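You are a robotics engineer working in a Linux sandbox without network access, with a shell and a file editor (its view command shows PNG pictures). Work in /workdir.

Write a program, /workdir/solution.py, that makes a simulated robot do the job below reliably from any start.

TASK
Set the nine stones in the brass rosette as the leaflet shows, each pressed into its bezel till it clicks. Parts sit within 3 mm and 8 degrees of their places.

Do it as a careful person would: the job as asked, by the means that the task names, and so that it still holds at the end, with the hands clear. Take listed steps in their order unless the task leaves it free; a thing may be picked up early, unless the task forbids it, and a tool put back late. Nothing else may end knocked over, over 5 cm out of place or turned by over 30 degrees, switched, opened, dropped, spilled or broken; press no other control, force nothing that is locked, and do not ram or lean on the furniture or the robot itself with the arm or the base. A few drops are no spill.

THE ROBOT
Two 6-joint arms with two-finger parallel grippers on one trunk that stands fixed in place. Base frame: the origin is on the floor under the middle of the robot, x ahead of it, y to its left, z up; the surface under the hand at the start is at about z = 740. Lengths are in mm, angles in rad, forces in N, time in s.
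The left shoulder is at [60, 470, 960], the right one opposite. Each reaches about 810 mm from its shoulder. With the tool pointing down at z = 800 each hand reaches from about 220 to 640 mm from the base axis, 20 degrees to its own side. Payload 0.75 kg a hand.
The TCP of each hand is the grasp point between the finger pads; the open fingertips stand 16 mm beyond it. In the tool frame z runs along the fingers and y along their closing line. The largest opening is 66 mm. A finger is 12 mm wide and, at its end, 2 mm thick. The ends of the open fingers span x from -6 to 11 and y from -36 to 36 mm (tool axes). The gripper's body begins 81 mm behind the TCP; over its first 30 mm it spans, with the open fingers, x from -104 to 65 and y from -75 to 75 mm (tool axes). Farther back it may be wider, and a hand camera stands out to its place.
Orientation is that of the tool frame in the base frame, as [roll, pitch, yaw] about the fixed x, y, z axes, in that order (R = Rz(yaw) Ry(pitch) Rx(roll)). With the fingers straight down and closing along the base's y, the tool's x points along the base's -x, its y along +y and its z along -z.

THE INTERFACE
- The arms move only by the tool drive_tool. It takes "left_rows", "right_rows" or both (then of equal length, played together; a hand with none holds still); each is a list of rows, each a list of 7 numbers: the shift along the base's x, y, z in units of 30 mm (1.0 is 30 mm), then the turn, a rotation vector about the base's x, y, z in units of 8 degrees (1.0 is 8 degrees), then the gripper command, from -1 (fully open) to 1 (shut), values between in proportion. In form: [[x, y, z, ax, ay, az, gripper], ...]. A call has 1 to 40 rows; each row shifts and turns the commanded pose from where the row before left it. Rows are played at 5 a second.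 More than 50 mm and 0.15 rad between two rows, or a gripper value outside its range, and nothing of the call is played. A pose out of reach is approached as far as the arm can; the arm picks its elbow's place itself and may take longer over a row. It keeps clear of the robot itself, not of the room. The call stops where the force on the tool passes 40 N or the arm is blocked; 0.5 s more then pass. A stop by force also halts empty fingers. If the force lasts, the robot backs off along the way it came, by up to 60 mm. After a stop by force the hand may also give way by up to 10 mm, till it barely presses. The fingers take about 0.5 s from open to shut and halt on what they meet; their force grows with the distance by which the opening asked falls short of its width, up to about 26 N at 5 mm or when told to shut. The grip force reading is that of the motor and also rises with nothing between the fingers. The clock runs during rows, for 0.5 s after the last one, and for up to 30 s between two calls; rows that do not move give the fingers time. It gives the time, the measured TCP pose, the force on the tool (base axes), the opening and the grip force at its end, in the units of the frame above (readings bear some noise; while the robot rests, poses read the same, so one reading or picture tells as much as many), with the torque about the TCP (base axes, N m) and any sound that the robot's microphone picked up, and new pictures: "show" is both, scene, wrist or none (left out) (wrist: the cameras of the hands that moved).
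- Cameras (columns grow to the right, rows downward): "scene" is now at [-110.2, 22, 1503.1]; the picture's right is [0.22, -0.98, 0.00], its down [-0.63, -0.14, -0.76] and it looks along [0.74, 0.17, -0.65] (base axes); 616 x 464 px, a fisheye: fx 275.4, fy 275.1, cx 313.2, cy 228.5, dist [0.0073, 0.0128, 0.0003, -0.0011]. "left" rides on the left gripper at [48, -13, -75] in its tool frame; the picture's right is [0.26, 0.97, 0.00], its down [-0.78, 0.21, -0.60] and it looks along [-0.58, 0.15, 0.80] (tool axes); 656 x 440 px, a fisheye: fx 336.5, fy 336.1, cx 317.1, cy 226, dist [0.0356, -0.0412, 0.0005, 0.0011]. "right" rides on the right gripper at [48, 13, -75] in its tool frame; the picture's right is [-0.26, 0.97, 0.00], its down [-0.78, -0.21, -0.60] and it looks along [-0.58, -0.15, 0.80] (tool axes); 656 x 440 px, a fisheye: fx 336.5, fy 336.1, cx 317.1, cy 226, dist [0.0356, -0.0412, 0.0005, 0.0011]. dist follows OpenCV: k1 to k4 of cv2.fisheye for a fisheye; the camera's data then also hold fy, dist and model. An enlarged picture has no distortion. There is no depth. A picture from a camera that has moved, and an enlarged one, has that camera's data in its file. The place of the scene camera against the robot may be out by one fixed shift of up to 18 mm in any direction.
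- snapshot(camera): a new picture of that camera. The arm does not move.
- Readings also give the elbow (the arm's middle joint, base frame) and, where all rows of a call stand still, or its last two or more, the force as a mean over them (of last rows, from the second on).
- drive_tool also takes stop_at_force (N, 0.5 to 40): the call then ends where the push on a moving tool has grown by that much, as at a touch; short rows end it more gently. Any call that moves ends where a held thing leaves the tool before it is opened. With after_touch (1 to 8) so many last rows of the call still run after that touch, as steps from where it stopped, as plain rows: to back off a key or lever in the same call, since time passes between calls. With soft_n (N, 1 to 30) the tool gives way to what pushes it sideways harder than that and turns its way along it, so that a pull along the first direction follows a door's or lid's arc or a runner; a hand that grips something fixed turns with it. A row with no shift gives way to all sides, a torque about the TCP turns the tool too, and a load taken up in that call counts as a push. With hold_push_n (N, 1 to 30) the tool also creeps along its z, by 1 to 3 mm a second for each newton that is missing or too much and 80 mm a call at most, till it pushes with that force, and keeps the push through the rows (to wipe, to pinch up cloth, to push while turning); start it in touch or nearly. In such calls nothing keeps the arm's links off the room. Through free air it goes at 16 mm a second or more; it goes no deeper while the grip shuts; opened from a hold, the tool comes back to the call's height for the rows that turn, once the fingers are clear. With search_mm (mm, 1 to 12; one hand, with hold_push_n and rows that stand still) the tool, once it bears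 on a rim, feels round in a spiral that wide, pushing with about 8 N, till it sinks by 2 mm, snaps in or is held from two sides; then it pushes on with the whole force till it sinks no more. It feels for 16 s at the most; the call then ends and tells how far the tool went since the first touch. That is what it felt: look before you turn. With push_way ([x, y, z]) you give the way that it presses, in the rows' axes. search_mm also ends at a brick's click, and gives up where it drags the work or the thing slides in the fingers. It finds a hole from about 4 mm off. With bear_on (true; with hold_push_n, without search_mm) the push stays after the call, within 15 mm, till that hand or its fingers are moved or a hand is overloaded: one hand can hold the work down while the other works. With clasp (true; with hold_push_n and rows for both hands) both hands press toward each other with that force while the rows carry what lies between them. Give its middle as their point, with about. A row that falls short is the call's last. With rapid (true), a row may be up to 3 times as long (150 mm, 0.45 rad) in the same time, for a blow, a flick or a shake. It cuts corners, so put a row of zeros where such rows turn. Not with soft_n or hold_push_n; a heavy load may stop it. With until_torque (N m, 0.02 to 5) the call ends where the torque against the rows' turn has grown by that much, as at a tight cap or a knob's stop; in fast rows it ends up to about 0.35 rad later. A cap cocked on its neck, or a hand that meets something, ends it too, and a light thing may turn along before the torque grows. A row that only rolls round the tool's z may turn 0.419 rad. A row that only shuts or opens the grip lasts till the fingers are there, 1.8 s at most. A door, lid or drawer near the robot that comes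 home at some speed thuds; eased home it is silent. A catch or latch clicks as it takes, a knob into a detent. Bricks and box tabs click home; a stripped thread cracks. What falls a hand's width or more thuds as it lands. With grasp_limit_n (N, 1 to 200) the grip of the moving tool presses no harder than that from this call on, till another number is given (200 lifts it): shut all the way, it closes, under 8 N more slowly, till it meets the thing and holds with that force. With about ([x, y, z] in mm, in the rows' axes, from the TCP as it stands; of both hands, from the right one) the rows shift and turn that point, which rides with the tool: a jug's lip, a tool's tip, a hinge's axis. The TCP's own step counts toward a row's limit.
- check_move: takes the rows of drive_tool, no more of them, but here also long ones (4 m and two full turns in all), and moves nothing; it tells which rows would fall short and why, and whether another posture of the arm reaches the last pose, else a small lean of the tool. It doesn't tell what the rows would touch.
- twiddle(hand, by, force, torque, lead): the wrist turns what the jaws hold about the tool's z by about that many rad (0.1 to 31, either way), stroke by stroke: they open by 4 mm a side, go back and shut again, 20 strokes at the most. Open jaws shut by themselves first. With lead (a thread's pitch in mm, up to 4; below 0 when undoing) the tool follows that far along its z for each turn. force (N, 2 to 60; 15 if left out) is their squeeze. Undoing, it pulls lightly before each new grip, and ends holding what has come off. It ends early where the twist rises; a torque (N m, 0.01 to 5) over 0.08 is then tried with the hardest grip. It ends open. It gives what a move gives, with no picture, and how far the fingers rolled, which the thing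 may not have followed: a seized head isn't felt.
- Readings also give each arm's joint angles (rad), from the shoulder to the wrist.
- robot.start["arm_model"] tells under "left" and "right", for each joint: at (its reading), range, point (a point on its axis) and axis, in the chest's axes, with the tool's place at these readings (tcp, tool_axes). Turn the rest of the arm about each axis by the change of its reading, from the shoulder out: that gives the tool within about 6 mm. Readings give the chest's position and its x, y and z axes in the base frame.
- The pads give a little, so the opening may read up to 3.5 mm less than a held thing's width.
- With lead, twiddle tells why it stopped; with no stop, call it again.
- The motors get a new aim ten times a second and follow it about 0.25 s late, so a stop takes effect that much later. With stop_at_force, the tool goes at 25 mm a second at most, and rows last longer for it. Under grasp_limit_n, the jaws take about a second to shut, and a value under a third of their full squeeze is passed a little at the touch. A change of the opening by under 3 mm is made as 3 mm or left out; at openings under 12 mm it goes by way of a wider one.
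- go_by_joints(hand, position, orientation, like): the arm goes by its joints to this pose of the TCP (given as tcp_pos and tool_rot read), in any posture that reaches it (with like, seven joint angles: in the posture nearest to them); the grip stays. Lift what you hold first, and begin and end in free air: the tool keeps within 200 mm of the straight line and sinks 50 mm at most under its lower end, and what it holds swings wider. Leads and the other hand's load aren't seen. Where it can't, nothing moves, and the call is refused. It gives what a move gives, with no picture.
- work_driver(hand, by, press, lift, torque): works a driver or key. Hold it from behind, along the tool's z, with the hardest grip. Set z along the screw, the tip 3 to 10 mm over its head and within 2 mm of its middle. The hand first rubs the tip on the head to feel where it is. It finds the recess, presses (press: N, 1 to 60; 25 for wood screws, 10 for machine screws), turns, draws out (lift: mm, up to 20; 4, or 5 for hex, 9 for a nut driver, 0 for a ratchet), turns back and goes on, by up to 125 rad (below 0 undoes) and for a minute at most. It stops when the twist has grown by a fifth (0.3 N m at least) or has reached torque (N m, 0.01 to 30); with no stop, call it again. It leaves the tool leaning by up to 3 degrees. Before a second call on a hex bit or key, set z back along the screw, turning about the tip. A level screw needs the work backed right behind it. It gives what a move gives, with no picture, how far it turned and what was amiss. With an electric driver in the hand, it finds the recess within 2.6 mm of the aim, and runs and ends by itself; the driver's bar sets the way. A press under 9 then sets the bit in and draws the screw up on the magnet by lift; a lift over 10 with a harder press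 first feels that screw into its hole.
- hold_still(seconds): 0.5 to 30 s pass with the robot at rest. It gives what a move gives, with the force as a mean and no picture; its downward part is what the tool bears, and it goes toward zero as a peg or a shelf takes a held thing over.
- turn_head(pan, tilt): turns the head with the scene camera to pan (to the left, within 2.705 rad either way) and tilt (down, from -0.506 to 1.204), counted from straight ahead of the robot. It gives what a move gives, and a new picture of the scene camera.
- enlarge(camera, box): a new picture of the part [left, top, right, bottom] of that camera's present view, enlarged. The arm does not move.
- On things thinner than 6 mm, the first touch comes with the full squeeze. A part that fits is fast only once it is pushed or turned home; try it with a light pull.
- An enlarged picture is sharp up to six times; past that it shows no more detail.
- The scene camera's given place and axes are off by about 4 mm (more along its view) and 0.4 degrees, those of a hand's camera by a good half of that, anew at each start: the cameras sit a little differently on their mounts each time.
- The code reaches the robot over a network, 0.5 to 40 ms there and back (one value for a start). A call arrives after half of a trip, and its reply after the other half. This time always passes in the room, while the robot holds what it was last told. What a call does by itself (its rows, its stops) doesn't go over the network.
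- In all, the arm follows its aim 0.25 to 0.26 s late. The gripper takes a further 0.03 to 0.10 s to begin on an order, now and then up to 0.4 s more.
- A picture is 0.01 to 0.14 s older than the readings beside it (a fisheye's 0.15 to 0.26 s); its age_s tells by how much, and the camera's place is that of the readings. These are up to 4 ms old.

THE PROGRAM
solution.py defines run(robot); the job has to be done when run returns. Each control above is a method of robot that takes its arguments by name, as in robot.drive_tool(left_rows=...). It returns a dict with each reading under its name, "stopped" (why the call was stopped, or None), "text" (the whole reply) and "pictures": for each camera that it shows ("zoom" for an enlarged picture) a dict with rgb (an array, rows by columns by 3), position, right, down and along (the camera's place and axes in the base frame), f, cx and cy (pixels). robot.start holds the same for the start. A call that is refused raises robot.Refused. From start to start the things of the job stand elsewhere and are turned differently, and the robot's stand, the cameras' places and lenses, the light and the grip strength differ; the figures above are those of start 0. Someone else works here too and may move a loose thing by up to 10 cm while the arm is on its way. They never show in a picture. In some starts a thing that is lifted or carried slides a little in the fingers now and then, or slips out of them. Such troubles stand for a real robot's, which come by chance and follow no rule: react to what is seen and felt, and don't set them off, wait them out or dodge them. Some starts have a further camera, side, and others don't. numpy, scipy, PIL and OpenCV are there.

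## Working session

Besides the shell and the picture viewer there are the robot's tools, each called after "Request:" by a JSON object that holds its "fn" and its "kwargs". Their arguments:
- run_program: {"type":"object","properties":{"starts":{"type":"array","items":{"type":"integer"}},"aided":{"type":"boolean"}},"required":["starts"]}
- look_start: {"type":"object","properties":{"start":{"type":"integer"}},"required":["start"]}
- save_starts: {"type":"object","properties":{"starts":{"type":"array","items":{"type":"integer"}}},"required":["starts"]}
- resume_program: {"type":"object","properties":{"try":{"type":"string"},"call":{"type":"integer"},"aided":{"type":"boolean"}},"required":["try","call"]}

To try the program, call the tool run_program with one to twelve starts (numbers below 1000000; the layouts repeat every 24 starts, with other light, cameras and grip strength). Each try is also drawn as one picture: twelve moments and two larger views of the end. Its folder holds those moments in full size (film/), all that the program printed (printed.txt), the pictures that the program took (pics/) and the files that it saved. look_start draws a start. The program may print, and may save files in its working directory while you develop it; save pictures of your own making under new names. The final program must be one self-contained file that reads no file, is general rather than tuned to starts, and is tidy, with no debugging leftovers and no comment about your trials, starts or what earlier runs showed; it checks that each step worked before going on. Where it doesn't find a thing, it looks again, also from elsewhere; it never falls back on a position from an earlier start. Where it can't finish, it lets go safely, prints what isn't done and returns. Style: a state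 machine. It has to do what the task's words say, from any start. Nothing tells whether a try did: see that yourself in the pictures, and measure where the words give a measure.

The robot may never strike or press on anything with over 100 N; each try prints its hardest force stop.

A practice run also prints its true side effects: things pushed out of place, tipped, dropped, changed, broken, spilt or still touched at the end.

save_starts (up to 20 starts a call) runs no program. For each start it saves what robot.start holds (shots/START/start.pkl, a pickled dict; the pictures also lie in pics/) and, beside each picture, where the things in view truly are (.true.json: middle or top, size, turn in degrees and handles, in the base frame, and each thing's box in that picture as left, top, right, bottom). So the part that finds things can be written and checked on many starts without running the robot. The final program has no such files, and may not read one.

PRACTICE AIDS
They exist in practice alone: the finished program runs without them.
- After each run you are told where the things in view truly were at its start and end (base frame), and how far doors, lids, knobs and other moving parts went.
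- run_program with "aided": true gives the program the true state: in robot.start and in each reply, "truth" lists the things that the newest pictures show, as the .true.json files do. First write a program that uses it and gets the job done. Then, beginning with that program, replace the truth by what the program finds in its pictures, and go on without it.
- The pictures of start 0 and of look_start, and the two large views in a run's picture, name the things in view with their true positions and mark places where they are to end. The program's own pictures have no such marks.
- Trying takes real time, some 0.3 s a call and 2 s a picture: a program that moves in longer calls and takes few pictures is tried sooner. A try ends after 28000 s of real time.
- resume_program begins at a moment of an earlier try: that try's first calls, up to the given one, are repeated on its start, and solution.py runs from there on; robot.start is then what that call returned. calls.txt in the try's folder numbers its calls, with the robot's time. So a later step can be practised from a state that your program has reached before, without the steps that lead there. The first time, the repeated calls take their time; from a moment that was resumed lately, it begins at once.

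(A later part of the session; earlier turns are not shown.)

```bash
cd /workdir && cat dev/p3.py dev/p4.py
```

```text
# ---------------------------------------------------------------- the arms

class Setback(Exception):
    """A step didn't work out; the program lets go, looks again and goes on from what it sees."""


UPPER_ARM, UPPER_BEND, FOREARM, WRIST = np.hypot(59.55, 300), np.arctan2(59.55, 300), 300.0, 199.8
HAND = frame([3.5, 0, 16], np.diag([-1.0, 1.0, -1.0]))  # in the tool's frame
HAND_BODY = np.vstack([with_z(mirrored((108, 75), (-15, 75), (-62, 15)), z) for z in (97, 112, 127)])
HAND_BOX = [150, 10, 490, 350]  # the part of a hand camera's picture that is enlarged
JOINT_LOW = np.array([-3.0, -1.7, 0.4, -1.0, 0.16, -2.9])
JOINT_HIGH = np.array([3.0, 1.22, 2.9, 1.0, 2.1, 2.9])
FRICTION = np.array([1.8, 13, 6, 2, 3.5, 2]) / 1000  # how far a joint's aim leads it, to either side
DROOP = np.array([0, -20, -10, 0, 2, 0]) / 1000
LEVERS = np.array([500, 500, 400, 200, 200, 30])  # mm at the fingertips for each rad
FULL_OPENING = 66.0
CREEP = 0.4     # mm that a row with hold_push_n goes through free air, for each N
SLANT = 0.2     # of the line on which a hand comes in: mm toward the shoulder for each mm down
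# Errors of the readings: joint offsets, sag of three joints, shift of the base, offset of the hand.
ERROR_SPREAD = np.r_[[0.04] * 6, [0.015] * 3, 12, 12, 5, [1.5] * 3, [0.005] * 3]


def lifted(hand, height):
    """A hand's pose raised, on a slant where it has to come out from under the deck."""
    out = np.clip(DECK_EDGE + 35 - hand[0, 3], 0, 0.8 * max(height, 0))
    return frame(hand[:3, 3] + [out, 0, height], hand[:3, :3])


class Arm:
    """One arm: where its hand truly is, and moves that make up for the friction in its joints."""

    def __init__(self, robot, side):
        self.robot, self.side = robot, side
        self.sense = -1 if side == "left" else 1
        self.shoulder = np.array([60, -470.0 * self.sense, 960])
        self.errors = np.zeros(len(ERROR_SPREAD))
        self.sightings = []
        self.calibrated = False
        self.confirmed = self.errors, self.sightings, self.calibrated
        self.eye = None         # the camera in the hand's frame
        self.opening = FULL_OPENING
        self.droop = DROOP.copy()
        self.heading = np.zeros(6)  # the way each joint went last
        self.parked = False
        self.creeping = False
        self.clicked = False
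        self.read(robot.start)
        self.aim = self.joints

    # Kinematics

    def tool_at(self, joints):
        waist = about_z(self.sense * joints[0])
        forearm = waist @ about_y(joints[1] + joints[2])
        axes = forearm @ about_z(self.sense * joints[3]) @ about_y(joints[4]) @ about_z(self.sense * joints[5])
        upper = waist @ about_y(joints[1] + UPPER_BEND)
        return frame(self.shoulder + UPPER_ARM * upper[:, 2] + FOREARM * forearm[:, 2] + WRIST * axes[:, 2], axes)

    def joints_for_tool(self, tool):
        wrist = tool[:3, 3] - WRIST * tool[:3, 2] - self.shoulder
        bend = np.arccos(np.clip((wrist @ wrist - UPPER_ARM ** 2 - FOREARM ** 2) / (2 * UPPER_ARM * FOREARM), -1, 1))
        upper = (np.arctan2(length(wrist[:2]), wrist[2])
                 - np.arctan2(FOREARM * np.sin(bend), UPPER_ARM + FOREARM * np.cos(bend)))
        waist = np.arctan2(wrist[1], wrist[0])
        rest = (about_z(waist) @ about_y(upper + bend)).T @ tool[:3, :3]
        return np.array([self.sense * waist, upper - UPPER_BEND, bend + UPPER_BEND,
                         self.sense * np.arctan2(rest[1, 2], rest[0, 2]), np.arccos(np.clip(rest[2, 2], -1, 1)),
                         self.sense * np.arctan2(rest[2, 1], -rest[2, 0])])

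    @staticmethod
    def misreading(joints, errors):
        pitches = np.cumsum(joints[[1, 2, 4]]) + [UPPER_BEND, 0, 0]
        overhang = np.cumsum((np.sin(pitches) * [UPPER_ARM, FOREARM, WRIST])[::-1])[::-1]
        result = errors[:6].copy()
        result[[1, 2, 4]] += errors[6:9] * (overhang - [500, 250, 0]) / 500
        return result

    def hand_at(self, joints, errors):
        tool = self.tool_at(joints + self.misreading(joints, errors))
        return frame(errors[9:12]) @ tool @ HAND @ from_vector(errors[12:])

    def joints_for(self, hand):
        """The joint readings at which the hand truly has this pose."""
        true = self.joints_for_tool(frame(-self.errors[9:12]) @ hand @ invert(HAND @ from_vector(self.errors[12:])))
        return true - self.misreading(true - self.errors[:6], self.errors)

    def margin(self, hand):
        """How far the nearest joint stays from its limit at this pose; below 0 if it is out of reach."""
        joints = self.joints_for(hand)
        return min((joints - JOINT_LOW).min(), (JOINT_HIGH - joints).min())

    def reaches(self, hand):
        return self.margin(hand) > -0.06

    def bearing(self, spot):
        way = spot[:2] - self.shoulder[:2]
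        return np.arctan2(way[1], way[0])

    def distance(self, spots):
        return length(spots[..., :2] - self.shoulder[:2])

    @property
    def hand(self):
        return self.hand_at(self.joints, self.errors)

    @property
    def fingers(self):
        return [(self.hand, finger(self.width, side, 60)) for side in (-1, 1)]

    # Seeing and calibrating

    def look(self):
        if self.creeping:   # pictures are older than the readings beside them
            self.read(self.robot.hold_still(seconds=0.5))
        picture = self.robot.enlarge(camera=self.side, box=HAND_BOX)["pictures"]["zoom"]
        if self.eye is None:
            given = invert(self.tool_at(self.joints) @ HAND) @ camera_of(picture)
            fit = fit_fingers(View(picture, given), self.width)
            dbg('fingers', self.side, fit.share, fit.pose[:3, 3])  #dbg
            if fit.share < 0.5:
                raise Setback("the %s hand's camera doesn't show its fingertips" % self.side)
            self.eye = invert(fit.pose) @ given
        return View(picture, self.hand @ self.eye)

    def learn(self, view, seen, known, spread):
        """Refits the arm's errors to one more sighting of a known frame; returns how that moves what was seen."""
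        sighting = (self.joints, self.eye @ invert(view.camera) @ seen, invert(known), np.array(spread))
        apart = [old for old in self.sightings if abs(old[0] - self.joints).max() > 0.08]
        self.sightings = apart[-30:] + [sighting]

        def misfit(scaled):
            errors = scaled * ERROR_SPREAD
            return np.concatenate([scaled] + [to_vector(back @ self.hand_at(joints, errors) @ local) / sigma
                                              for joints, local, back, sigma in self.sightings])

        before = self.hand
        best = least_squares(misfit, self.errors / ERROR_SPREAD, loss="soft_l1", f_scale=2, max_nfev=12)
        self.errors = best.x * ERROR_SPREAD
        change = self.hand @ invert(before)
        view.camera = change @ view.camera
        dbg('learn', self.side, 'before', to_vector(invert(known) @ seen) * MD, 'after', to_vector(invert(known) @ change @ seen) * MD)  #dbg
        return change

    def confirm(self, valid):
        """Keeps what was learnt since the last survey, or drops it because the rosette wasn't where it was thought."""
        if valid:
            self.confirmed = self.errors, self.sightings, self.calibrated
        self.errors, self.sightings, self.calibrated = self.confirmed

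    # Moving

    def read(self, reply):
        side = self.side
        axes = Rotation.from_euler("xyz", reply[side + "_tool_rot"]).as_matrix()
        self.joints = self.joints_for_tool(frame(reply[side + "_tcp_pos"], axes))
        self.width = reply[side + "_width"]
        self.force = np.array(reply.get(side + "_mean force", reply[side + "_contact_force"]))
        self.clicked |= re.search(r"heard:.*(snap|click)", reply["text"]) is not None

    def play(self, aims, rest=2):
        """Sends the arm through these joint aims, one row each, and lets it come to rest."""
        grip = 1 - 2 * self.opening / FULL_OPENING
        tools = [self.tool_at(aim) for aim in (self.aim, *aims)]
        rows = []
        for start, end in zip(tools, tools[1:]):
            shift = (end[:3, 3] - start[:3, 3]) / 30
            turn = to_vector(end @ invert(start))[3:] / (8 * DEG)
            parts = int(max(length(shift) / 1.6, length(turn) / 1.05)) + 1
            rows += [[*map(float, np.r_[shift, turn] / parts), grip]] * parts
        rows += [[0.0] * 6 + [grip]] * rest
        self.parked = self.creeping = False
        for first in range(0, len(rows), 40):
            reply = self.robot.drive_tool(**{self.side + "_rows": rows[first:first + 40]})
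            self.read(reply)
            if reply["stopped"]:
                self.aim = self.joints
                raise Setback("the %s arm was stopped: %s" % (self.side, reply["stopped"]))
        if aims:
            self.aim = aims[-1]
        trace(self)  #dbg

    def way(self, first, goal, step):
        """Joint readings along a straight, gently begun and ended line from the first ones to the goal."""
        last = self.joints_for(goal)
        start = self.hand_at(first, self.errors)[:3, 3]
        count = int(1.5 * max(length(goal[:3, 3] - start) / step, abs(last - first).max() / 0.12)) + 1
        times = np.arange(1, count + 1) / count
        way = []
        for share in times ** 2 * (3 - 2 * times):
            axes = self.hand_at(first + share * (last - first), self.errors)[:3, :3]
            way.append(self.joints_for(frame(start + share * (goal[:3, 3] - start), axes)))
        return way

    def move(self, goal, step=35, free=True, start=None):
        """Moves the hand to a pose.  In `free` air the miss teaches how far the joints droop.

        A hand that trails its last goal under a load keeps up the pull if that goal is given as `start`.
        """
        if free and not self.reaches(goal):
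            raise Setback("a pose is out of the %s arm's reach" % self.side)
        aims, aim = [], self.aim
        reached = self.joints if start is None else self.joints_for(start)
        for joints in self.way(reached, goal, step):
            going = abs(joints - reached) * LEVERS > 0.12
            self.heading = np.where(going, np.sign(joints - reached), self.heading)
            aim = np.where(going, joints + self.droop + self.heading * FRICTION, aim)
            reached = np.where(going, joints, reached)
            aims.append(aim)
        moved = aim != self.aim
        self.goal = reached  #dbg
        self.play(aims)
        if free:
            self.droop = np.where(moved, self.aim - self.joints - self.heading * FRICTION, self.droop)

    def miss(self, goal):
        return goal[:3, 3] - self.hand[:3, 3]

    def push(self, way, force, rows=1):
        """Lets the hand creep along a way till it bears with this force, or the rows are over."""
        hand, before = self.hand, self.joints
        start, end = (self.tool_at(self.joints_for(frame(hand[:3, 3] + shift, hand[:3, :3]))) for shift in (0, way))
        still = [0.0] * 6 + [1 - 2 * self.opening / FULL_OPENING]
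        reply = self.robot.drive_tool(**{self.side + "_rows": [still] * rows}, hold_push_n=float(force),
                                      push_way=(end - start)[:3, 3].tolist())
        self.read(reply)
        self.creeping = True
        self.heading = np.where(abs(self.joints - before) > 0.002, np.sign(self.joints - before), self.heading)
        self.aim = self.joints + self.droop + self.heading * FRICTION

    def outward(self, pose):
        return about_z(self.bearing(pose[:2, 3]))[:, 0]

    def over(self, goal, height):
        """The pose at this height on the line along which `approach` comes down to the goal."""
        return frame(SLANT * np.clip(height - 1, 0, 20) * self.outward(goal)) @ lifted(goal, height)

    def approach(self, goal, height=0.0):
        """Creeps down to a height over the goal, or till something holds the hand up.

        A joint that turns back throws the fingertips off by some mm.  On a steep line toward
        the shoulder none has to, and creeping is steadier than plain rows are.
        """
        outward = self.outward(goal)
        across = np.cross(UP, outward)
        held_up = 0.0
        while -self.miss(goal)[2] > height + 0.4:
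            above = -self.miss(goal)[2]
            drop = min(above - height, np.clip(above / 3, 1.5, 3.5))
            miss = self.miss(self.over(goal, above - drop))
            way = (np.clip(0.9 * miss @ outward, -0.55 * drop, 0) * outward
                   + np.clip(0.9 * miss @ across, -drop, drop) * across - drop * UP)
            self.push(way, max(length(way) / CREEP, 1.5))
            dbg('   creep %.1f' % -self.miss(goal)[2], 'way', np.array([way @ outward, way @ across, way[2]]), 'off', -np.array([self.miss(goal) @ outward, self.miss(goal) @ across]), 'F', self.force)  #dbg
            held_up = held_up + max(drop, 1.5) if above + self.miss(goal)[2] < 0.3 * drop else 0.0
            if held_up > 4 and (self.force[2] > 5 or drop < 1) or held_up > 20:
                break

    def slacken(self):
        """Stops pulling at what the fingers hold."""
        self.play([self.joints + self.droop + self.heading * FRICTION])

    def set_opening(self, opening):
        self.opening = float(np.clip(opening, 0, FULL_OPENING))
        self.play([], rest=4)

    def rise(self, height):
        """Goes up till the fingertips are this high over the table, drawing in if the arm is too short."""
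        goal = lifted(self.hand, TABLE + height - self.hand[2, 3])
        while self.joints_for(goal)[2] < JOINT_LOW[2]:
            goal[:3, 3] -= 3 * self.outward(goal)
        if self.miss(goal)[2] > 10:
            self.move(goal, step=20, free=False)

    def park(self):
        """Takes the hand out of the scene camera's way; going by joints also makes its aim known exactly."""
        if self.parked:
            return
        tool = frame([300, -450 * self.sense, 1000], HAND[:3, :3])
        self.rise(110)
        self.aim = self.joints_for_tool(tool)
        reply = self.robot.go_by_joints(hand=self.side, position=tool[:3, 3].tolist(), orientation=[np.pi, 0.0, np.pi],
                                        like=np.insert(self.aim, 2, 0).tolist())
        self.read(reply)
        self.droop = DROOP.copy()
        self.parked = True


# ---------------------------------------------------------------- the table, seen from the head

BETWEEN_BEZELS = np.r_[ellipse(38, 38, 8), ellipse(75, 75, 8, np.pi / 8)]


def upright(pose):
    return frame(pose[:3, 3], about_z(yaw_of(pose)))


def apart(first, second):
    """Distance along the table, and turn, between two frames."""
    return length(first[:2, 3] - second[:2, 3]), abs(wrap(yaw_of(first) - yaw_of(second)))


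class Scene:
    """The scene camera, and where each thing was last seen."""

    def __init__(self, robot):
        self.robot = robot
        self.pans = cycle((0.0, 0.3, -0.3))
        self.correction = np.eye(4)     # of the camera's given place
        self.lens = self.camera = None
        self.rosette = None
        self.leaflet = None
        self.deck = None        # the x of its edge
        self.loose = {}         # the pose of each stone that isn't set yet
        self.filled = []        # the stones that have clicked in
        self.doubtful = set()   # those that may have toppled
        self.upended = set()    # those thought to lie on their tops, which no picture tells from standing
        self.shapes = {stone: stone for stone in STONES}    # as each was last seen
        self.tried = {stone: [] for stone in STONES}        # the grips, so that a further try can differ
        self.turn_head()

    def turn_head(self):
        self.lens = self.robot.turn_head(pan=next(self.pans), tilt=0.87)["pictures"]["scene"]
        self.camera = self.correction @ camera_of(self.lens)

    def stones(self):
        return {**self.loose, **{stone: self.rosette @ stone.seat for stone in self.filled}}

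    def on_rosette(self, spots):
        return length(spots[..., :2] - self.rosette[:2, 3]) < ROSETTE_RADIUS + 2

    def is_hidden(self, spot):
        """Whether the scene camera may miss a stone there."""
        return self.on_rosette(spot) or spot[0] < self.deck + 50

    def before_leaflet(self):
        behind = apply(invert(self.leaflet), AREA)
        return (behind[..., 0] < 0) | (abs(behind[..., 1]) > LEAFLET_WIDTH / 2 + 100)

    def look(self, points):
        """An enlarged view that holds these points."""
        local = apply(invert(self.camera), np.reshape(points, (-1, 3)))
        off = length(local[:, :2]) + 1e-9
        pixels = self.lens["f"] * local[:, :2] * (np.arctan2(off, local[:, 2]) / off)[:, None]
        half = max(np.ptp(pixels, axis=0).max() / 2, 52)
        middle = (pixels.min(0) + pixels.max(0)) / 2 + [self.lens["cx"], self.lens["cy"]]
        middle = np.clip(middle, half, np.array(self.lens["rgb"].shape[1::-1]) - half)
        box = [int(edge) for edge in (*(middle - half), *(middle + half))]
        return View(self.robot.enlarge(camera="scene", box=box)["pictures"]["zoom"], self.camera)

    def survey(self):
        """Brings the places of the rosette and of the stones on the table up to date."""
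        overview = self.look(AREA[[0, 0, -1, -1], [0, -1, 0, -1]])
        self.find_rosette(overview)
        overview.camera = self.camera
        if self.leaflet is None:
            self.leaflet = find_leaflet(overview, self.rosette[:2, 3] + [200, 0])
            self.deck = find_deck(overview)
            dbg('deck', self.deck, self.rosette[0, 3] - 510)  #dbg
        allowed = self.before_leaflet() & ~self.on_rosette(AREA) & (AREA_X > self.deck + 20)
        spots = {stone: find_blobs(overview, stone, allowed) for stone in STONES if stone not in self.filled}
        self.loose = {stone: pose for stone, pose in self.loose.items() if self.is_hidden(pose[:2, 3])
                      or any(length(spot - pose[:2, 3]) < 11 for spot in spots.get(stone, ()))}
        for stone in spots:
            if stone not in self.loose:
                self.find_stone(stone, spots[stone])

    def find_rosette(self, overview):
        if self.rosette is not None:
            fit = fit_rosette(overview, self.rosette, FLAT, 5, self.filled)
            distance, turn = apart(fit.pose, self.rosette)
            if fit.share > 0.5 and distance < 1 and turn < 0.7 * DEG:
                return
        guess = search_rosette(overview, on_table((480, 0)), 350, np.pi / 8)
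        view = self.look(guess[:3, 3])
        first = self.rosette is None
        guess = search_rosette(view, guess, 16, 6 * DEG, (-20, -10, 0, 10, 20) if first else (0,))
        spread = (20, 20, 20, 0.01, 0.01, 0.1) if first else FLAT
        fit = max((fit_rosette(view, guess @ turned(k * np.pi / 4), spread, 4, self.filled) for k in range(8)),
                  key=lambda fit: fit.share)
        dbg('scene rosette', fit.share, to_vector(fit.pose) * MD)  #dbg
        if fit.share < 0.5:
            self.turn_head()
            raise Setback("the rosette isn't to be seen")
        self.rosette = on_table(fit.pose[:2, 3], yaw_of(fit.pose))
        if first:   # the rosette lies flat on the table, which corrects the camera's height and tilt
            self.correction = self.rosette @ invert(fit.pose)
            self.camera = self.correction @ self.camera

    def follow_rosette(self, shift):
        """Finds the rosette again after a hand has dragged it by about this shift."""
        guess = on_table(self.rosette[:3, 3] + shift, yaw_of(self.rosette))
        view = self.look(guess[:3, 3])
        fit = fit_rosette(view, guess, FLAT, 6, self.filled)
        dbg('follow', fit.share, fit.count, to_vector(invert(guess) @ fit.pose) * MD, fit.pose[:2, 3], yaw_of(fit.pose) / DEG)  #dbg
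        keep('rosette', view, guess=guess, pose=fit.pose, share=fit.share, filled=len(self.filled), solids=[], sight=FAR)  #dbg
        if fit.share < 0.35:
            raise Setback("the rosette doesn't follow the hand")
        self.rosette = on_table(fit.pose[:2, 3], yaw_of(fit.pose))

    def is_free(self, spot):
        return all(length(spot - pose[:2, 3]) > stone.radius for stone, pose in self.stones().items())

    def find_stone(self, stone, spots):
        for spot in filter(self.is_free, spots):
            guess = on_table(spot)
            view = self.look(guess[:3, 3])
            shape, fit = self.search(view, stone, guess, 12, (20, 20, 0.3, 0.01, 0.01, 1))
            dbg('scene', stone.name, fit.share, to_vector(fit.pose) * MD)  #dbg
            keep('scene stone', view, stone=stone.name, shape=([stone] + stone.toppled).index(shape), guess=guess, pose=fit.pose, share=fit.share)  #dbg
            if fit.share > 0.65:
                self.note(stone, shape, fit.pose)
                return

    def search(self, view, stone, guess, shift, spread):
        """Finds a stone; returns the shape that it shows, and that one's fit."""
        top, *sides = stone.toppled
        shapes = [top if stone in self.upended else stone, *(sides if stone in self.doubtful else ())]
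        found = [(shape, search_stone(view, shape, guess, shift, spread)) for shape in shapes]
        dbg('  fallen', np.array([f.share for _, f in found]))  #dbg
        return max(found, key=lambda match: match[1].share + 0.08 * (match[0] is self.shapes[stone]))

    def note(self, stone, shape, pose):
        """Takes down a stone's place.  On the rosette it is put so high that a grip on it clears the rims."""
        floor = RIM_TOP + 1.5 - GRIP_HEIGHT if self.on_rosette(pose[:2, 3]) else 0
        self.loose[stone], self.shapes[stone] = raised(on_table(pose[:2, 3], yaw_of(pose)), floor), shape

    def find_strays(self, stone, view, fingers):
        """Searches a hand's view for a stone, which may also lie on the rosette; gives (shape, fit) for each match."""
        def in_sight(points):
            return sample(hidden, view.pixels(np.eye(4), np.array(points, ndmin=3) + 9 * UP), 1) == 0

        hidden = view.cover(fingers, 2)
        allowed = self.before_leaflet() & in_sight(AREA)
        for other, pose in self.stones().items():
            allowed &= length(AREA[..., :2] - pose[:2, 3]) > other.radius + 3
        spots = [(self.rosette @ stone.seat)[:2, 3], *find_blobs(view, stone, allowed)]
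        if stone is CITRINE:    # its colour doesn't stand out from the brass
            spots += list(apply(self.rosette, with_z(BETWEEN_BEZELS, 0))[:, :2])
        found = []
        for spot in spots:
            guess, spread = (raised(on_table(spot), 7), ASKEW) if self.on_rosette(spot) else (on_table(spot), STANDING)
            if in_sight(guess[:3, 3]):
                shape, fit = self.search(view, stone, guess, 15, spread)
                dbg('stray', stone.name, fit.share, fit.count, to_vector(fit.pose) * MD)  #dbg
                keep('stray', view, stone=stone.name, shape=([stone] + stone.toppled).index(shape), guess=guess, pose=fit.pose, share=fit.share)  #dbg
                if fit.share > 0.55 and in_sight(fit.pose[:3, 3]) and self.is_free(fit.pose[:2, 3]):
                    found.append((shape, fit))
        return found
```

```bash
cd /workdir && cat dev/p5.py
```

```text
# ---------------------------------------------------------------- planning

LEANS = np.array([-12, 0, 8, 14, 20, 25, 30, 35, 40, 44, 48, 52]) * DEG
WORK_REACH = 495.0      # of the rosette's middle from the working arm's shoulder
PICK_REACH = 545.0      # of a stone that is laid ready for that arm
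OPEN_TABLE = 320.0      # the x from which a stone lies well clear of the deck
HOVER = 45.0            # of the fingertips over a grip, for a look at it
CARRY = 29.0            # of a carried stone over the table
SPOTS = np.stack(np.meshgrid(np.arange(270, 641.0, 15), np.arange(-390, 391.0, 15)), -1).reshape(-1, 2)


def leaning(lean):
    """From an upright grip to the hand's frame, with the fingers pointing forward by `lean`."""
    return frame([3 * np.sin(lean), 0, 0], about_y(-lean))


def is_clear(arm, scene, hand, opening):
    """Whether the hand's body stays off the parts, the leaflet, which leans back, and the robot's deck."""
    for low in (corner[:2] for corner in apply(hand, HAND_BODY) if corner[2] < TABLE + 30):
        if scene.on_rosette(low) or any(length(low - pose[:2, 3]) < 55 for pose in scene.stones().values()):
            return False
    body = apply(invert(scene.leaflet) @ hand, HAND_BODY)
    if np.any((body[:, 0] > 0.4 * body[:, 2] - 10) & (abs(body[:, 1]) < LEAFLET_WIDTH / 2 + 80)):
        return False
    corners = np.vstack([HAND_BODY, *(finger(opening, side, z) for side in (-1, 1) for z in range(15, 56, 5))])
    true, read = frame([DECK_EDGE - scene.deck, 0, 0]) @ hand, arm.tool_at(arm.joints_for(hand)) @ HAND
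    x, _, z = np.r_[apply(true, corners), apply(read, corners)].T
    return not np.any((x < DECK_EDGE + 3) & (DECK_BOTTOM - 3 < z) & (z < DECK_TOP + 20))


def crowding(scene, stone, hand, opening):
    """By how much the open fingers come too near to other stones."""
    ends = apply(hand, np.r_[finger(opening, -1, 13), finger(opening, 1, 13)])[:, :2]
    gaps = [length(ends - pose[:2, 3]).min() - other.radius
            for other, pose in scene.stones().items() if other is not stone]
    return max(0.0, 5 - min(gaps, default=5))


def open_for(grip):
    return min(grip.width + 16, FULL_OPENING)


@dataclass
class Grasp:
    cost: float
    grip: Grip
    hand: np.ndarray


def plan_grasp(arm, scene, stone, grips, lean, extra=lambda hand: 0.0):
    """The cheapest way for this arm to take a stone by one of these grips at this lean, or None."""
    options = []
    for grip in grips:
        hand = scene.loose[stone] @ grip.place @ leaning(lean)
        margin = min(arm.margin(hand), arm.margin(raised(hand, HOVER)) + 0.03)
        if margin > 0 and is_clear(arm, scene, hand, open_for(grip)):
            repeats = sum(apart(grip.place, tried.place)[1] < 25 * DEG for tried in scene.tried[stone])
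            cost = (2 * grip.risk + 3 * max(0.0, 0.07 - margin) + 0.02 * abs(arm.joints_for(hand)[5])
                    + 0.2 * crowding(scene, stone, hand, open_for(grip)) + 0.05 * repeats + extra(hand))
            options.append(Grasp(cost, grip, hand))
    return min(options, key=lambda grasp: grasp.cost, default=None)


def seat_turn(arm, rosette, stone, held):
    """The turn, among those in which the stone fits its bezel, that suits the arm best, and its cost."""
    def cost(turn):
        hand = rosette @ stone.seat @ turned(turn) @ invert(held)
        return 0.03 * abs(arm.joints_for(hand)[5]) + (10 if arm.margin(hand) < 0.02 else 0)

    return min((cost(turn), turn) for turn in np.arange(stone.symmetry) * 2 * np.pi / stone.symmetry)


def plan_setting(arm, scene, stone):
    """A grasp from straight above with which the stone can also be put into its bezel, or None."""
    grasp = plan_grasp(arm, scene, stone, [grip for grip in stone.grips if grip.risk < 0.16], 0.0,
                       lambda hand: seat_turn(arm, scene.rosette, stone, invert(hand) @ scene.loose[stone])[0])
    return grasp if grasp and grasp.cost < 5 else None


def track_gap(rosette, goal, spots):
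    """How far these spots stay from the rosette, loop and all, as it slides straight to the goal."""
    loop = rosette[:2, 0] * 106
    return np.minimum(off_segment(spots, rosette[:2, 3], goal) - ROSETTE_RADIUS,
                      off_segment(spots, rosette[:2, 3] + loop, goal + loop) - 12)


def in_the_way(scene, goal):
    return [stone for stone, pose in scene.loose.items()
            if 0 < track_gap(scene.rosette, scene.rosette[:2, 3], pose[:2, 3])
            and track_gap(scene.rosette, goal, pose[:2, 3]) < stone.radius + 6]


def plan_workplace(arms, scene):
    """The arm that is to set the stones, and the spot where the rosette is to lie meanwhile."""
    options = []
    for arm in arms:
        passes = sum(arm.distance(pose[:2, 3]) > PICK_REACH + 30 for pose in scene.loose.values())
        for spot in [scene.rosette[:2, 3], *SPOTS]:
            if spot[0] > 345 and abs(spot[1]) < 330 and 380 < arm.distance(spot) <= WORK_REACH:
                slide = length(spot - scene.rosette[:2, 3])
                options.append((slide + 40 * len(in_the_way(scene, spot)) + 25 * passes, arm, spot))
    return min(options, key=lambda option: option[0])[1:]


def set_down_pose(arm, hand, shape, held, spot):
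    """The hand's pose that puts the held stone on this spot; a leaning hand faces away from its shoulder.

    A toppled stone is also turned, since it may have lain so that no hand could tip it.
    """
    stone = hand @ held
    heading = arm.bearing(stone[:2, 3]) if tilt_of(hand) < 4 * DEG else yaw_of(hand)
    twist = 0 if shape.fall is None else 70 * DEG
    return on_table(spot, yaw_of(stone) + arm.bearing(spot) - heading + twist) @ invert(held)


def free_spots(worker, scene, stone, workplace):
    """Where a stone can be laid off the rosette's track, as (cost, spot), the handiest for the worker first."""
    way = length(SPOTS - scene.loose[stone][:2, 3])
    others = [other[:2, 3] for name, other in scene.loose.items() if name is not stone]
    room = np.min([length(SPOTS - other) for other in others] + [np.full(len(SPOTS), 100.0)], 0)
    gap = track_gap(scene.rosette, workplace, SPOTS)
    beyond = np.maximum(worker.distance(SPOTS) - PICK_REACH, 0)
    costs = (0.02 * beyond + 0.002 * way + 0.06 * np.maximum(OPEN_TABLE - SPOTS[:, 0], 0)
             + 0.01 * np.maximum(75 - room, 0) + 0.01 * np.maximum(55 - gap, 0))
    return [(costs[k], SPOTS[k]) for k in costs.argsort() if room[k] > 52 and gap[k] > 36 and way[k] > 25]


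def plan_shift(arms, scene, stone, spots):
    """How to bring a stone to one of these spots, as (arm, grasp, spot), or None."""
    pose, shape, options = scene.loose[stone], scene.shapes[stone], []
    for arm in arms:
        for lean in LEANS:
            grasp = plan_grasp(arm, scene, stone, shape.grips + shape.short_grips, lean)
            if grasp is None:
                continue
            for cost, spot in spots:
                if arm.distance(spot) < 600 + 180 * lean:
                    end = set_down_pose(arm, grasp.hand, shape, invert(grasp.hand) @ pose, spot)
                    if arm.margin(end) > 0.03 and is_clear(arm, scene, end, open_for(grasp.grip)):
                        options.append((grasp.cost + cost + 0.5 * abs(lean), arm, grasp, spot))
                        break
    return min(options, key=lambda option: option[0])[1:] if options else None


def plan_tipping(arms, scene, stone, spots):
    """How to tip a stone from its top onto a wall, or from a wall onto its bottom, or None.

    The hand takes it leaning back and lets go leaning forward.  Gives the arm, the grasp and that last pose.
    """
    shape, options = scene.shapes[stone], []
    for arm in arms:
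        ends = (raised(on_table(spot, arm.bearing(spot) + heading), 6) @ leaning(LEANS[-1])
                for _, spot in spots if 330 < arm.distance(spot) < 470
                for heading in np.array([135, -135, 110, -110]) * DEG)
        end = next((end for end in ends if min(arm.margin(end), arm.margin(raised(end, 70))) > 0.08
                    and is_clear(arm, scene, end, FULL_OPENING)), None)
        for lean in np.array([-30] if shape.on_top else [-30, -12, -5]) * DEG:
            grips = []
            for grip in shape.tipping_grips:
                depth = min(7.0, grip.place[2, 3] + 5 * np.sin(lean))
                grips.append(replace(grip, place=grip.place @ frame([(depth - 3) * np.tan(lean), 0, -depth])))
            grasp = plan_grasp(arm, scene, stone, grips, lean)
            if grasp and end is not None:
                options.append((grasp.cost + abs(lean + 12 * DEG), arm, grasp, end))
    return min(options, key=lambda option: option[0])[1:] if options else None


def plan_slide(arm, scene, goal):
    """A grip on the rosette's middle, and the farthest pose toward the goal that it can be slid to with it.

    The fingers take two flats of the sixteen-sided middle bezel, so that the rosette keeps its turn.
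    """
    start = scene.rosette
    turn = wrap(yaw_of(goal) - yaw_of(start))
    grips = [frame([0, 0, PLATE_TOP + 0.8 + 5 * np.sin(abs(lean))], about_z(flat)) @ leaning(lean)
             for lean in LEANS for flat in (np.arange(16) + 0.5) * np.pi / 8]
    for share in (1, 0.8, 0.6, 0.4, 0.2):
        end = on_table(start[:2, 3] + share * (goal[:2, 3] - start[:2, 3]), yaw_of(start) + share * turn)
        options = []
        for grip in grips:
            margin = min(arm.margin(raised(pose @ grip, height)) for pose in (start, end) for height in (0, HOVER))
            if margin > 0 and all(is_clear(arm, scene, pose @ grip, 56) for pose in (start, end)):
                wrist = np.max([abs(arm.joints_for(pose @ grip)[[3, 5]]) for pose in (start, end)], 0)
                options.append((tilt_of(grip) + 8 * max(0.0, 0.08 - margin) + wrist @ [0.2, 0.02], grip))
        if options:
            return min(options, key=lambda option: option[0])[1], end
    raise Setback("the rosette is out of the %s arm's reach" % arm.side)


def plan_views(arm, scene, spot, count, distances=(90, 130, 190)):
    """Poses, as unlike each other as may be, from which the hand's camera sees a spot on the table."""
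    options = []
    for heading in arm.bearing(spot) + np.array([0, -35, 35, -70, 70]) * DEG:
        for lean in np.array([0, 15, 30]) * DEG:
            for distance in distances:
                axes = about_z(heading) @ about_y(-lean)
                eye = with_z(spot, TABLE) + (distance + 90) * axes @ about_y(-0.38)[:, 2]
                hand = frame(eye + axes @ [44.5, 0, -91], axes)
                if hand[2, 3] > TABLE + 65 and arm.margin(hand) > 0.1 and is_clear(arm, scene, hand, FULL_OPENING):
                    options.append(hand)
    chosen = options[:1]
    while 0 < len(chosen) < min(count, len(options)):
        taken = np.array([arm.joints_for(hand) for hand in chosen])
        chosen.append(max(options, key=lambda hand: length((arm.joints_for(hand) - taken) * [3, 2, 1, 1, 1, 1]).min()))
    return chosen


def plan_search(arm, scene):
    """Poses from which the hand's camera sees the rosette, under the deck's edge, and the arm's side of the table."""
    ys = -arm.sense * np.array([0, 160, 320])
    views = plan_views(arm, scene, scene.rosette[:2, 3], 3, (130, 190))
    views += [raised(on_table((scene.deck + 50, y), np.pi), 75) @ leaning(40 * DEG) for y in ys]
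    for spot in np.array([(x, y) for y in ys[::-1] for x in (300, 450, 600)]):
        views += plan_views(arm, scene, spot, 1, (190, 130))
    return [hand for hand in views if arm.reaches(hand) and is_clear(arm, scene, hand, FULL_OPENING)]
```

```bash
cd /workdir && cat dev/p6.py
```

```text
# ---------------------------------------------------------------- the job

OVER_RIM = RIM_TOP - SEAT_FLOOR + 1.5   # of a stone over its seat, where it has to be lined up
IN_BEZEL = 2.6                          # a stone that rests higher over its seat is caught on the rim
HALO = 1.1                              # by which its blurred edges make a stone seem higher than it is
STRIDE = 35.0                           # by which the rosette is slid between two looks
PATIENCE = 100                          # states that may pass with no further stone set
GRACE = 30                              # further states for sliding the rosette home, and again for letting go


class State(Enum):
    SURVEY = auto()     # park the arms and look over the table
    CALIBRATE = auto()  # learn from views of the rosette how an arm's readings are off
    DECIDE = auto()     # choose the next step from what was seen
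    SEARCH = auto()     # look for a missing stone with the hands' cameras
    SLIDE = auto()      # slide the rosette to the workplace, or back
    SHIFT = auto()      # move a stone off the rosette, out of its way, or into the worker's reach
    TIP = auto()        # turn a stone that has toppled
    PICK = auto()       # take the next stone
    INSERT = auto()     # lower it into its bezel and let go
    PRESS = auto()      # press it home
    RECOVER = auto()    # let go safely after a setback
    FINISH = auto()
    END = auto()


@dataclass
class Load:
    """A stone between the fingers."""
    pose: np.ndarray        # in the hand's frame
    look: Fit               # its last fit in that frame, at the depth that its size suggests
    taken_at: np.ndarray    # the hand's pose as it took it


class Job:
    def __init__(self, robot):
        self.robot = robot
        self.arms = [Arm(robot, side) for side in ("left", "right")]
        self.scene = Scene(robot)
        self.worker = None      # the arm that sets the stones
        self.workplace = None
        self.home = None        # where the rosette lay at first
        self.stone = None       # the one being dealt with
        self.load = None
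        self.rosette = None     # as a hand's camera has last seen it
        self.goal = None        # of a slide
        self.nudges = 0         # short slides that bring the rosette home
        self.patience = PATIENCE

    def run(self):
        steps = {State.SURVEY: self.survey, State.CALIBRATE: self.calibrate, State.DECIDE: self.decide,
                 State.SEARCH: self.search, State.SLIDE: self.slide, State.SHIFT: self.shift,
                 State.TIP: self.tip, State.PICK: self.pick, State.INSERT: self.insert, State.PRESS: self.press,
                 State.RECOVER: self.recover, State.FINISH: self.finish}
        state = State.SURVEY
        while state is not State.END:
            dbg('==', state.name, self.stone and self.stone.name)  #dbg
            try:
                state = steps[state]()
            except (Setback, self.robot.Refused, cv2.error, np.linalg.LinAlgError) as trouble:
                print("Setback:", trouble)
                dbg('SETBACK', trouble)  #dbg
                state = State.RECOVER if self.patience > -2 * GRACE else State.FINISH
            self.patience -= 1

    # States

    def survey(self):
        for arm in self.arms:
            arm.park()
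        expected = self.scene.rosette
        self.scene.survey()
        for arm in self.arms:
            arm.confirm(expected is None or apart(expected, self.scene.rosette)[0] < 4)
        return State.DECIDE

    def calibrate(self):
        arm = next(arm for arm in self.arms if not arm.calibrated)
        self.rosette = self.scene.rosette
        for hand in filter(arm.reaches, plan_views(arm, self.scene, self.rosette[:2, 3], 5)):
            arm.move(hand)
            self.see_rosette(arm, arm.look(), FAR)
        arm.calibrated = True
        return State.SURVEY

    def decide(self):
        scene = self.scene
        if self.patience < -GRACE:
            return State.FINISH
        if not all(arm.calibrated for arm in self.arms):
            return State.CALIBRATE
        if self.home is None:
            self.home = scene.rosette
            self.worker, self.workplace = plan_workplace(self.arms, scene)
            dbg('worker', self.worker.side, self.workplace, scene.leaflet[:2, 3])  #dbg
        if len(scene.filled) == len(STONES) or self.patience < 0:
            distance, turn = apart(scene.rosette, self.home)
            if distance + SEAT_RING * turn < max(2.4, 0.7 * self.nudges) or in_the_way(scene, self.home[:2, 3]):
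                return State.FINISH
            self.nudges += distance < 15
            self.goal = self.home
            return State.SLIDE
        if length(scene.rosette[:2, 3] - self.workplace) > 10:
            blocking = in_the_way(scene, self.workplace)
            if blocking:
                self.stone = blocking[0]
                return State.SHIFT
            self.goal = on_table(self.workplace, yaw_of(self.home))
            return State.SLIDE
        self.workplace = scene.rosette[:2, 3]
        self.stone = STONES[len(scene.filled)]
        if self.stone not in scene.loose:
            return State.SEARCH
        if scene.on_rosette(scene.loose[self.stone][:2, 3]):
            return State.SHIFT
        if scene.shapes[self.stone] is not self.stone:
            return State.TIP
        return State.PICK if plan_setting(self.worker, scene, self.stone) else State.SHIFT

    def search(self):
        scene = self.scene
        scene.doubtful.add(self.stone)
        for arm in sorted(self.arms, key=lambda arm: arm is not self.worker):
            arm.opening = FULL_OPENING
            found = []
            for hand in plan_search(arm, scene):
                arm.move(hand)
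                found += scene.find_strays(self.stone, arm.look(), arm.fingers)
                if any(fit.share > 0.7 for _, fit in found):
                    break
            arm.park()
            if found:
                shape, fit = max(found, key=lambda match: match[1].share)
                scene.note(self.stone, shape, fit.pose)
                return State.DECIDE
        self.patience -= PATIENCE // 4
        raise Setback("the %s isn't to be seen" % self.stone.name)

    def slide(self):
        arm, scene = self.worker, self.scene
        grip, end = plan_slide(arm, scene, self.goal)
        dbg('slide', arm.side, 'lean', tilt_of(grip) / DEG, scene.rosette[:2, 3], end[:2, 3])  #dbg
        arm.opening = 58.0
        self.rosette = scene.rosette
        arm.move(arm.over(self.rosette @ grip, HOVER))
        self.see_rosette(arm, arm.look(), FAR)
        arm.move(arm.over(self.rosette @ grip, 24))
        arm.approach(self.rosette @ grip)
        dbg('at grip', arm.miss(self.rosette @ grip), arm.force)  #dbg
        arm.set_opening(0)
        dbg('gripped', arm.width, arm.force)  #dbg
        if not 40 < arm.width < 47:
            raise Setback("the fingers missed the rosette's middle bezel")
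        level = arm.hand[2, 3] + 4
        try:
            self.drag(arm, end)
        finally:    # a hand that has lifted the rosette sets it down before it lets go
            arm.slacken()
            arm.approach(raised(arm.hand, level - arm.hand[2, 3]))
        self.let_go(arm)
        return State.SURVEY

    def shift(self):
        stone, scene = self.stone, self.scene
        plan = plan_shift(self.arms, scene, stone, free_spots(self.worker, scene, stone, self.workplace))
        if plan is None:
            raise Setback("neither hand can take the %s" % stone.name)
        arm, grasp, spot = plan
        dbg('shift', arm.side, tilt_of(grasp.hand) / DEG, spot)  #dbg
        self.take(arm, grasp)
        self.put_down(arm, set_down_pose(arm, arm.hand, scene.shapes[stone], self.load.pose, spot))
        self.let_go(arm)
        return State.SURVEY

    def tip(self):
        stone, scene = self.stone, self.scene
        plan = plan_tipping(self.arms, scene, stone, free_spots(self.worker, scene, stone, self.workplace))
        if plan is None:
            return State.SHIFT
        arm, grasp, end = plan
        dbg('tip', arm.side, tilt_of(grasp.hand) / DEG, end[:3, 3], arm.joints_for(end))  #dbg
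        self.take(arm, grasp)
        lowest = apply(end @ self.load.pose, scene.shapes[stone].corners)[:, 2].min()
        arm.rise(75)
        arm.move(raised(end, 70), step=25)
        self.put_down(arm, raised(end, TABLE - lowest))
        scene.shapes[stone] = stone
        scene.upended.discard(stone)
        self.let_go(arm)
        return State.SURVEY

    def pick(self):
        arm = self.worker
        self.take(arm, plan_setting(arm, self.scene, self.stone))
        self.see_load(arm, arm.look())
        return State.INSERT

    def insert(self):
        arm, stone, load = self.worker, self.stone, self.load
        self.rosette = self.scene.rosette
        seat = stone.seat @ turned(seat_turn(arm, self.rosette, stone, load.pose)[1])

        def over_seat(height):
            return raised(self.rosette @ seat, height) @ invert(load.pose)

        def offset():
            return invert(self.rosette @ seat) @ arm.hand @ load.pose

        def watch(sight):
            view = arm.look()
            self.see_load(arm, view)
            self.see_rosette(arm, view, sight)

        arm.clicked = False
        arm.move(over_seat(CARRY - SEAT_FLOOR), step=25)
        watch(NEAR)
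        for _ in range(4):
            arm.move(arm.over(over_seat(OVER_RIM), 32))
            arm.move(arm.over(over_seat(OVER_RIM), 19))
            arm.approach(over_seat(OVER_RIM), 7)
            watch(CLOSE)
            arm.approach(over_seat(OVER_RIM))
            dbg('OFFSET', to_vector(offset()) * MD, 'overhang', stone.overhang(offset()), arm.force)  #dbg
            if stone.overhang(offset()) > 1.1:
                continue
            arm.approach(over_seat(-3))
            dbg('BLIND', to_vector(offset()) * MD, 'overhang', stone.overhang(offset()), arm.force)  #dbg
            self.see_rosette(arm, arm.look(), CLOSE)
            dbg('OFFSET', to_vector(offset()) * MD, 'overhang', stone.overhang(offset()), arm.force)  #dbg
            if arm.clicked or offset()[2, 3] < IN_BEZEL and stone.overhang(offset()) < 1.7:
                self.let_go(arm)
                return State.PRESS
        raise Setback("the %s doesn't go into its bezel" % stone.name)

    def press(self):
        arm, stone = self.worker, self.stone
        self.see_rosette(arm, arm.look(), CLOSE)
        top = frame(apply(self.rosette @ stone.seat, CROWN * UP), about_z(yaw_of(arm.hand)))
        arm.set_opening(0)
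        arm.move(arm.over(raised(top, 3), 16))
        arm.approach(raised(top, 3))
        arm.approach(raised(top, -4))
        dbg('touch', arm.miss(top))  #dbg
        if abs(arm.miss(top)[2]) > IN_BEZEL + 0.5:
            raise Setback("the %s doesn't lie in its bezel" % stone.name)
        for force in (12, 17, 22, 26, 30, 30):
            heard = arm.clicked
            arm.push(-UP - 0.4 * arm.outward(top), force, 6)
            dbg('press', force, arm.miss(top), arm.force, arm.clicked)  #dbg
            if heard or length(arm.miss(top)) > 6:
                break
        else:
            self.scene.upended.add(stone)
        arm.move(raised(top, 40))
        if not arm.clicked:
            raise Setback("the %s hasn't clicked" % stone.name)
        self.count_click()
        return State.SURVEY

    def recover(self):
        self.scene.doubtful.add(self.stone)
        for arm in [arm for arm in self.arms if not arm.parked]:
            if self.load and arm.width > 8 and not arm.clicked:
                self.put_back(arm)
            self.let_go(arm)
            arm.park()
        if self.worker and self.worker.clicked:
            self.count_click()
        return State.SURVEY

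    def finish(self):
        left = [stone.name for stone in STONES if stone not in self.scene.filled]
        print("Not set: %s." % ", ".join(left) if left else "All nine stones have clicked in.")
        if self.home is not None:
            print("The rosette lies %.0f mm from where it lay at first." % apart(self.scene.rosette, self.home)[0])
        return State.END

    # Steps that the states share

    def count_click(self):
        self.scene.filled.append(self.stone)
        self.worker.clicked = False
        self.patience = PATIENCE

    def see_rosette(self, arm, view, sight):
        """Finds the rosette in a hand's view.  Unless that is a close one, the arm learns from it."""
        filled, solids = self.scene.filled, arm.fingers
        if self.load:
            solids.append((arm.hand @ self.load.pose, self.stone.corners))
        fit = fit_rosette(view, self.rosette, sight, 5 if sight is FAR else 3, filled, solids)
        if fit.share < 0.55:
            scope = (40, 14 * DEG, (-24, -12, 0, 12, 24)) if sight is FAR else (16, 4 * DEG)
            other = fit_rosette(view, search_rosette(view, self.rosette, *scope), sight, 5, filled, solids)
            fit = other if other.share > fit.share else fit
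        dbg('  rosette', fit.share, fit.count, to_vector(invert(self.rosette) @ fit.pose) * MD)  #dbg
        keep('rosette', view, guess=self.rosette, pose=fit.pose, share=fit.share, filled=len(filled), solids=solids, sight=sight)  #dbg
        if fit.share < 0.4 or fit.count < 50:
            raise Setback("the rosette isn't where it was")
        self.rosette = fit.pose
        if sight is not CLOSE:
            tilt = 0.004 if sight is FAR else 0.05
            self.rosette = arm.learn(view, fit.pose, self.scene.rosette, (1, 1, 0.6, tilt, tilt, 0.005)) @ fit.pose

    def see_load(self, arm, view):
        """Checks that the stone still sits in the fingers as it did, and follows its creep."""
        load = self.load
        fit = fit_stone(view, self.stone, arm.hand @ load.look.pose, GRIPPED, 0.8)
        dbg('  held', fit.share, to_vector(invert(arm.hand @ load.look.pose) @ fit.pose) * MD, arm.width)  #dbg
        keep('held', view, stone=self.stone.name, guess=arm.hand @ load.look.pose, pose=fit.pose, share=fit.share, hand=arm.hand, width=arm.width)  #dbg
        fit.pose = invert(arm.hand) @ fit.pose
        if arm.width < 8 or fit.share < 0.65 * load.look.share or apart(fit.pose, load.look.pose)[0] > 0.55:
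            raise Setback("the %s has slid in the fingers" % self.stone.name)
        load.pose, load.look = load.pose @ invert(load.look.pose) @ fit.pose, fit

    def drag(self, arm, end):
        """Draws the gripped rosette over the table, steered by the scene camera since the arm gives way.

        An arm that pushes outward also bears down, which would work the rim out of the fingers.
        So the hand aims higher as it feels that, and stops for a new grip if the rim has crept.
        """
        scene, goal = self.scene, arm.hand
        course = end[:3, 3] - scene.rosette[:3, 3]
        gripped = invert(scene.rosette) @ arm.hand
        ease = 6 * max(0.0, course @ arm.outward(goal) / max(length(course), 1))
        for _ in range(int(length(course) / STRIDE) + 10):
            rest = end[:3, 3] - scene.rosette[:3, 3]
            turn = wrap(yaw_of(end) - yaw_of(scene.rosette))
            crept = apart(scene.rosette @ gripped, arm.hand)[0]
            if length(rest) < 1 and abs(turn) < DEG or rest @ course < 0 or crept > 4.8:
                break
            start, before = goal, arm.hand
            step = 0.9 * rest * min(1, STRIDE / length(rest)) + ease * UP
            goal = frame(start[:3, 3] + step, about_z(0.6 * turn) @ start[:3, :3])
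            arm.move(goal, step=12, free=False, start=start)
            dbg('slid', arm.miss(goal), arm.force, arm.width, 'ease', ease, 'crept', crept, 'z', arm.hand[2, 3])  #dbg
            if arm.width < 40 or apart(arm.hand, goal)[0] > 28:
                raise Setback("the rosette doesn't follow the hand")
            ease = np.clip(min(0.6 * arm.force[2], 14 - arm.miss(goal)[2]), 0, 4)
            scene.follow_rosette(-arm.miss(before))

    def take(self, arm, grasp):
        """Picks the stone up, from the table or from where it has strayed on the rosette."""
        stone, scene = self.stone, self.scene
        shape = scene.shapes[stone]
        known = pose = scene.loose.pop(stone)
        scene.tried[stone].append(grasp.grip)
        astray = scene.on_rosette(known[:2, 3])
        standing = shape is stone and not astray
        place = invert(known) @ grasp.hand
        dbg('take', arm.side, 'risk', grasp.grip.risk, 'width', grasp.grip.width, 'q', arm.joints_for(grasp.hand))  #dbg
        arm.opening = open_for(grasp.grip)
        for height, shift, turn in ((HOVER, 25, np.pi), (22, 6, 10 * DEG)):
            arm.move(arm.over(pose @ place, height))
            view = arm.look()
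            if height == HOVER and not astray:
                shown, fit = scene.search(view, stone, pose, shift, STANDING)
            else:
                shown, fit = shape, search_stone(view, shape, pose, shift, ASKEW if astray else STANDING, turn)
            dbg('  stone', fit.share, fit.count, to_vector(invert(pose) @ fit.pose) * MD, ([stone] + stone.toppled).index(shown))  #dbg
            keep('stone', view, stone=stone.name, shape=([stone] + stone.toppled).index(shown), guess=pose, pose=fit.pose, share=fit.share)  #dbg
            if fit.share < (0.55 if standing else 0.35):
                raise Setback("the %s isn't where it was" % stone.name)
            seen = fit.pose
            if shown is not shape or apart(seen, pose)[0] > 12 or apart(seen, pose)[1] > 15 * DEG:
                scene.note(stone, shown, seen)
                raise Setback("the %s doesn't lie as it seemed to" % stone.name)
            if height == HOVER and standing:
                seen = arm.learn(view, seen, raised(known, HALO), (2, 2, 1, 1, 1, 1)) @ seen
            bias = seen[2, 3] - known[2, 3]
            pose = upright(view.lowered(seen, bias))
        arm.approach(pose @ place)
        dbg('at grip', arm.miss(pose @ place), arm.force)  #dbg
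        self.load = Load(invert(arm.hand) @ pose, fit, arm.hand)
        arm.set_opening(0)
        dbg('gripped', arm.width, 'of', grasp.grip.width, arm.force)  #dbg
        if astray and arm.clicked:
            raise Setback("the %s has clicked in under the fingers" % stone.name)
        if abs(arm.width + 1 - grasp.grip.width) > (4 if standing else 8):
            raise Setback("the fingers haven't got the %s" % stone.name)
        if standing:
            view = arm.look()
            fit = search_stone(view, stone, view.lowered(pose, -bias), 4, PINCHED, 15 * DEG)
            dbg('  first', fit.share, to_vector(invert(view.lowered(pose, -bias)) @ fit.pose) * MD)  #dbg
            keep('first', view, stone=stone.name, guess=view.lowered(pose, -bias), pose=fit.pose, share=fit.share, hand=arm.hand)  #dbg
            if fit.share < 0.45:
                raise Setback("the %s sits awry in the fingers" % stone.name)
            # The arm's readings and the stone's size in the picture tell its height about equally well.
            self.load.pose = invert(arm.hand) @ view.lowered(fit.pose, (fit.pose[2, 3] - known[2, 3] + HALO) / 2)
            self.load.look = Fit(invert(arm.hand) @ fit.pose, fit.share, fit.count)
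        arm.move(lifted(arm.hand, CARRY), step=20)

    def put_down(self, arm, hand):
        arm.move(lifted(hand, CARRY), step=25)
        arm.move(lifted(hand, 12))
        arm.approach(raised(hand, -5))
        dbg('down', arm.miss(hand), arm.force)  #dbg

    def put_back(self, arm):
        """Stands the held stone where it was taken or, once that has failed too, on what is below it."""
        hand, self.load.taken_at = self.load.taken_at, None
        if hand is None:
            arm.approach(raised(arm.hand, TABLE - arm.hand[2, 3]))
        else:
            arm.rise(CARRY + 15)
            self.put_down(arm, hand)

    def let_go(self, arm):
        arm.set_opening(max(arm.opening, arm.width + 10))
        self.load = None
        arm.rise(50)


def run(robot):
    Job(robot).run()
```

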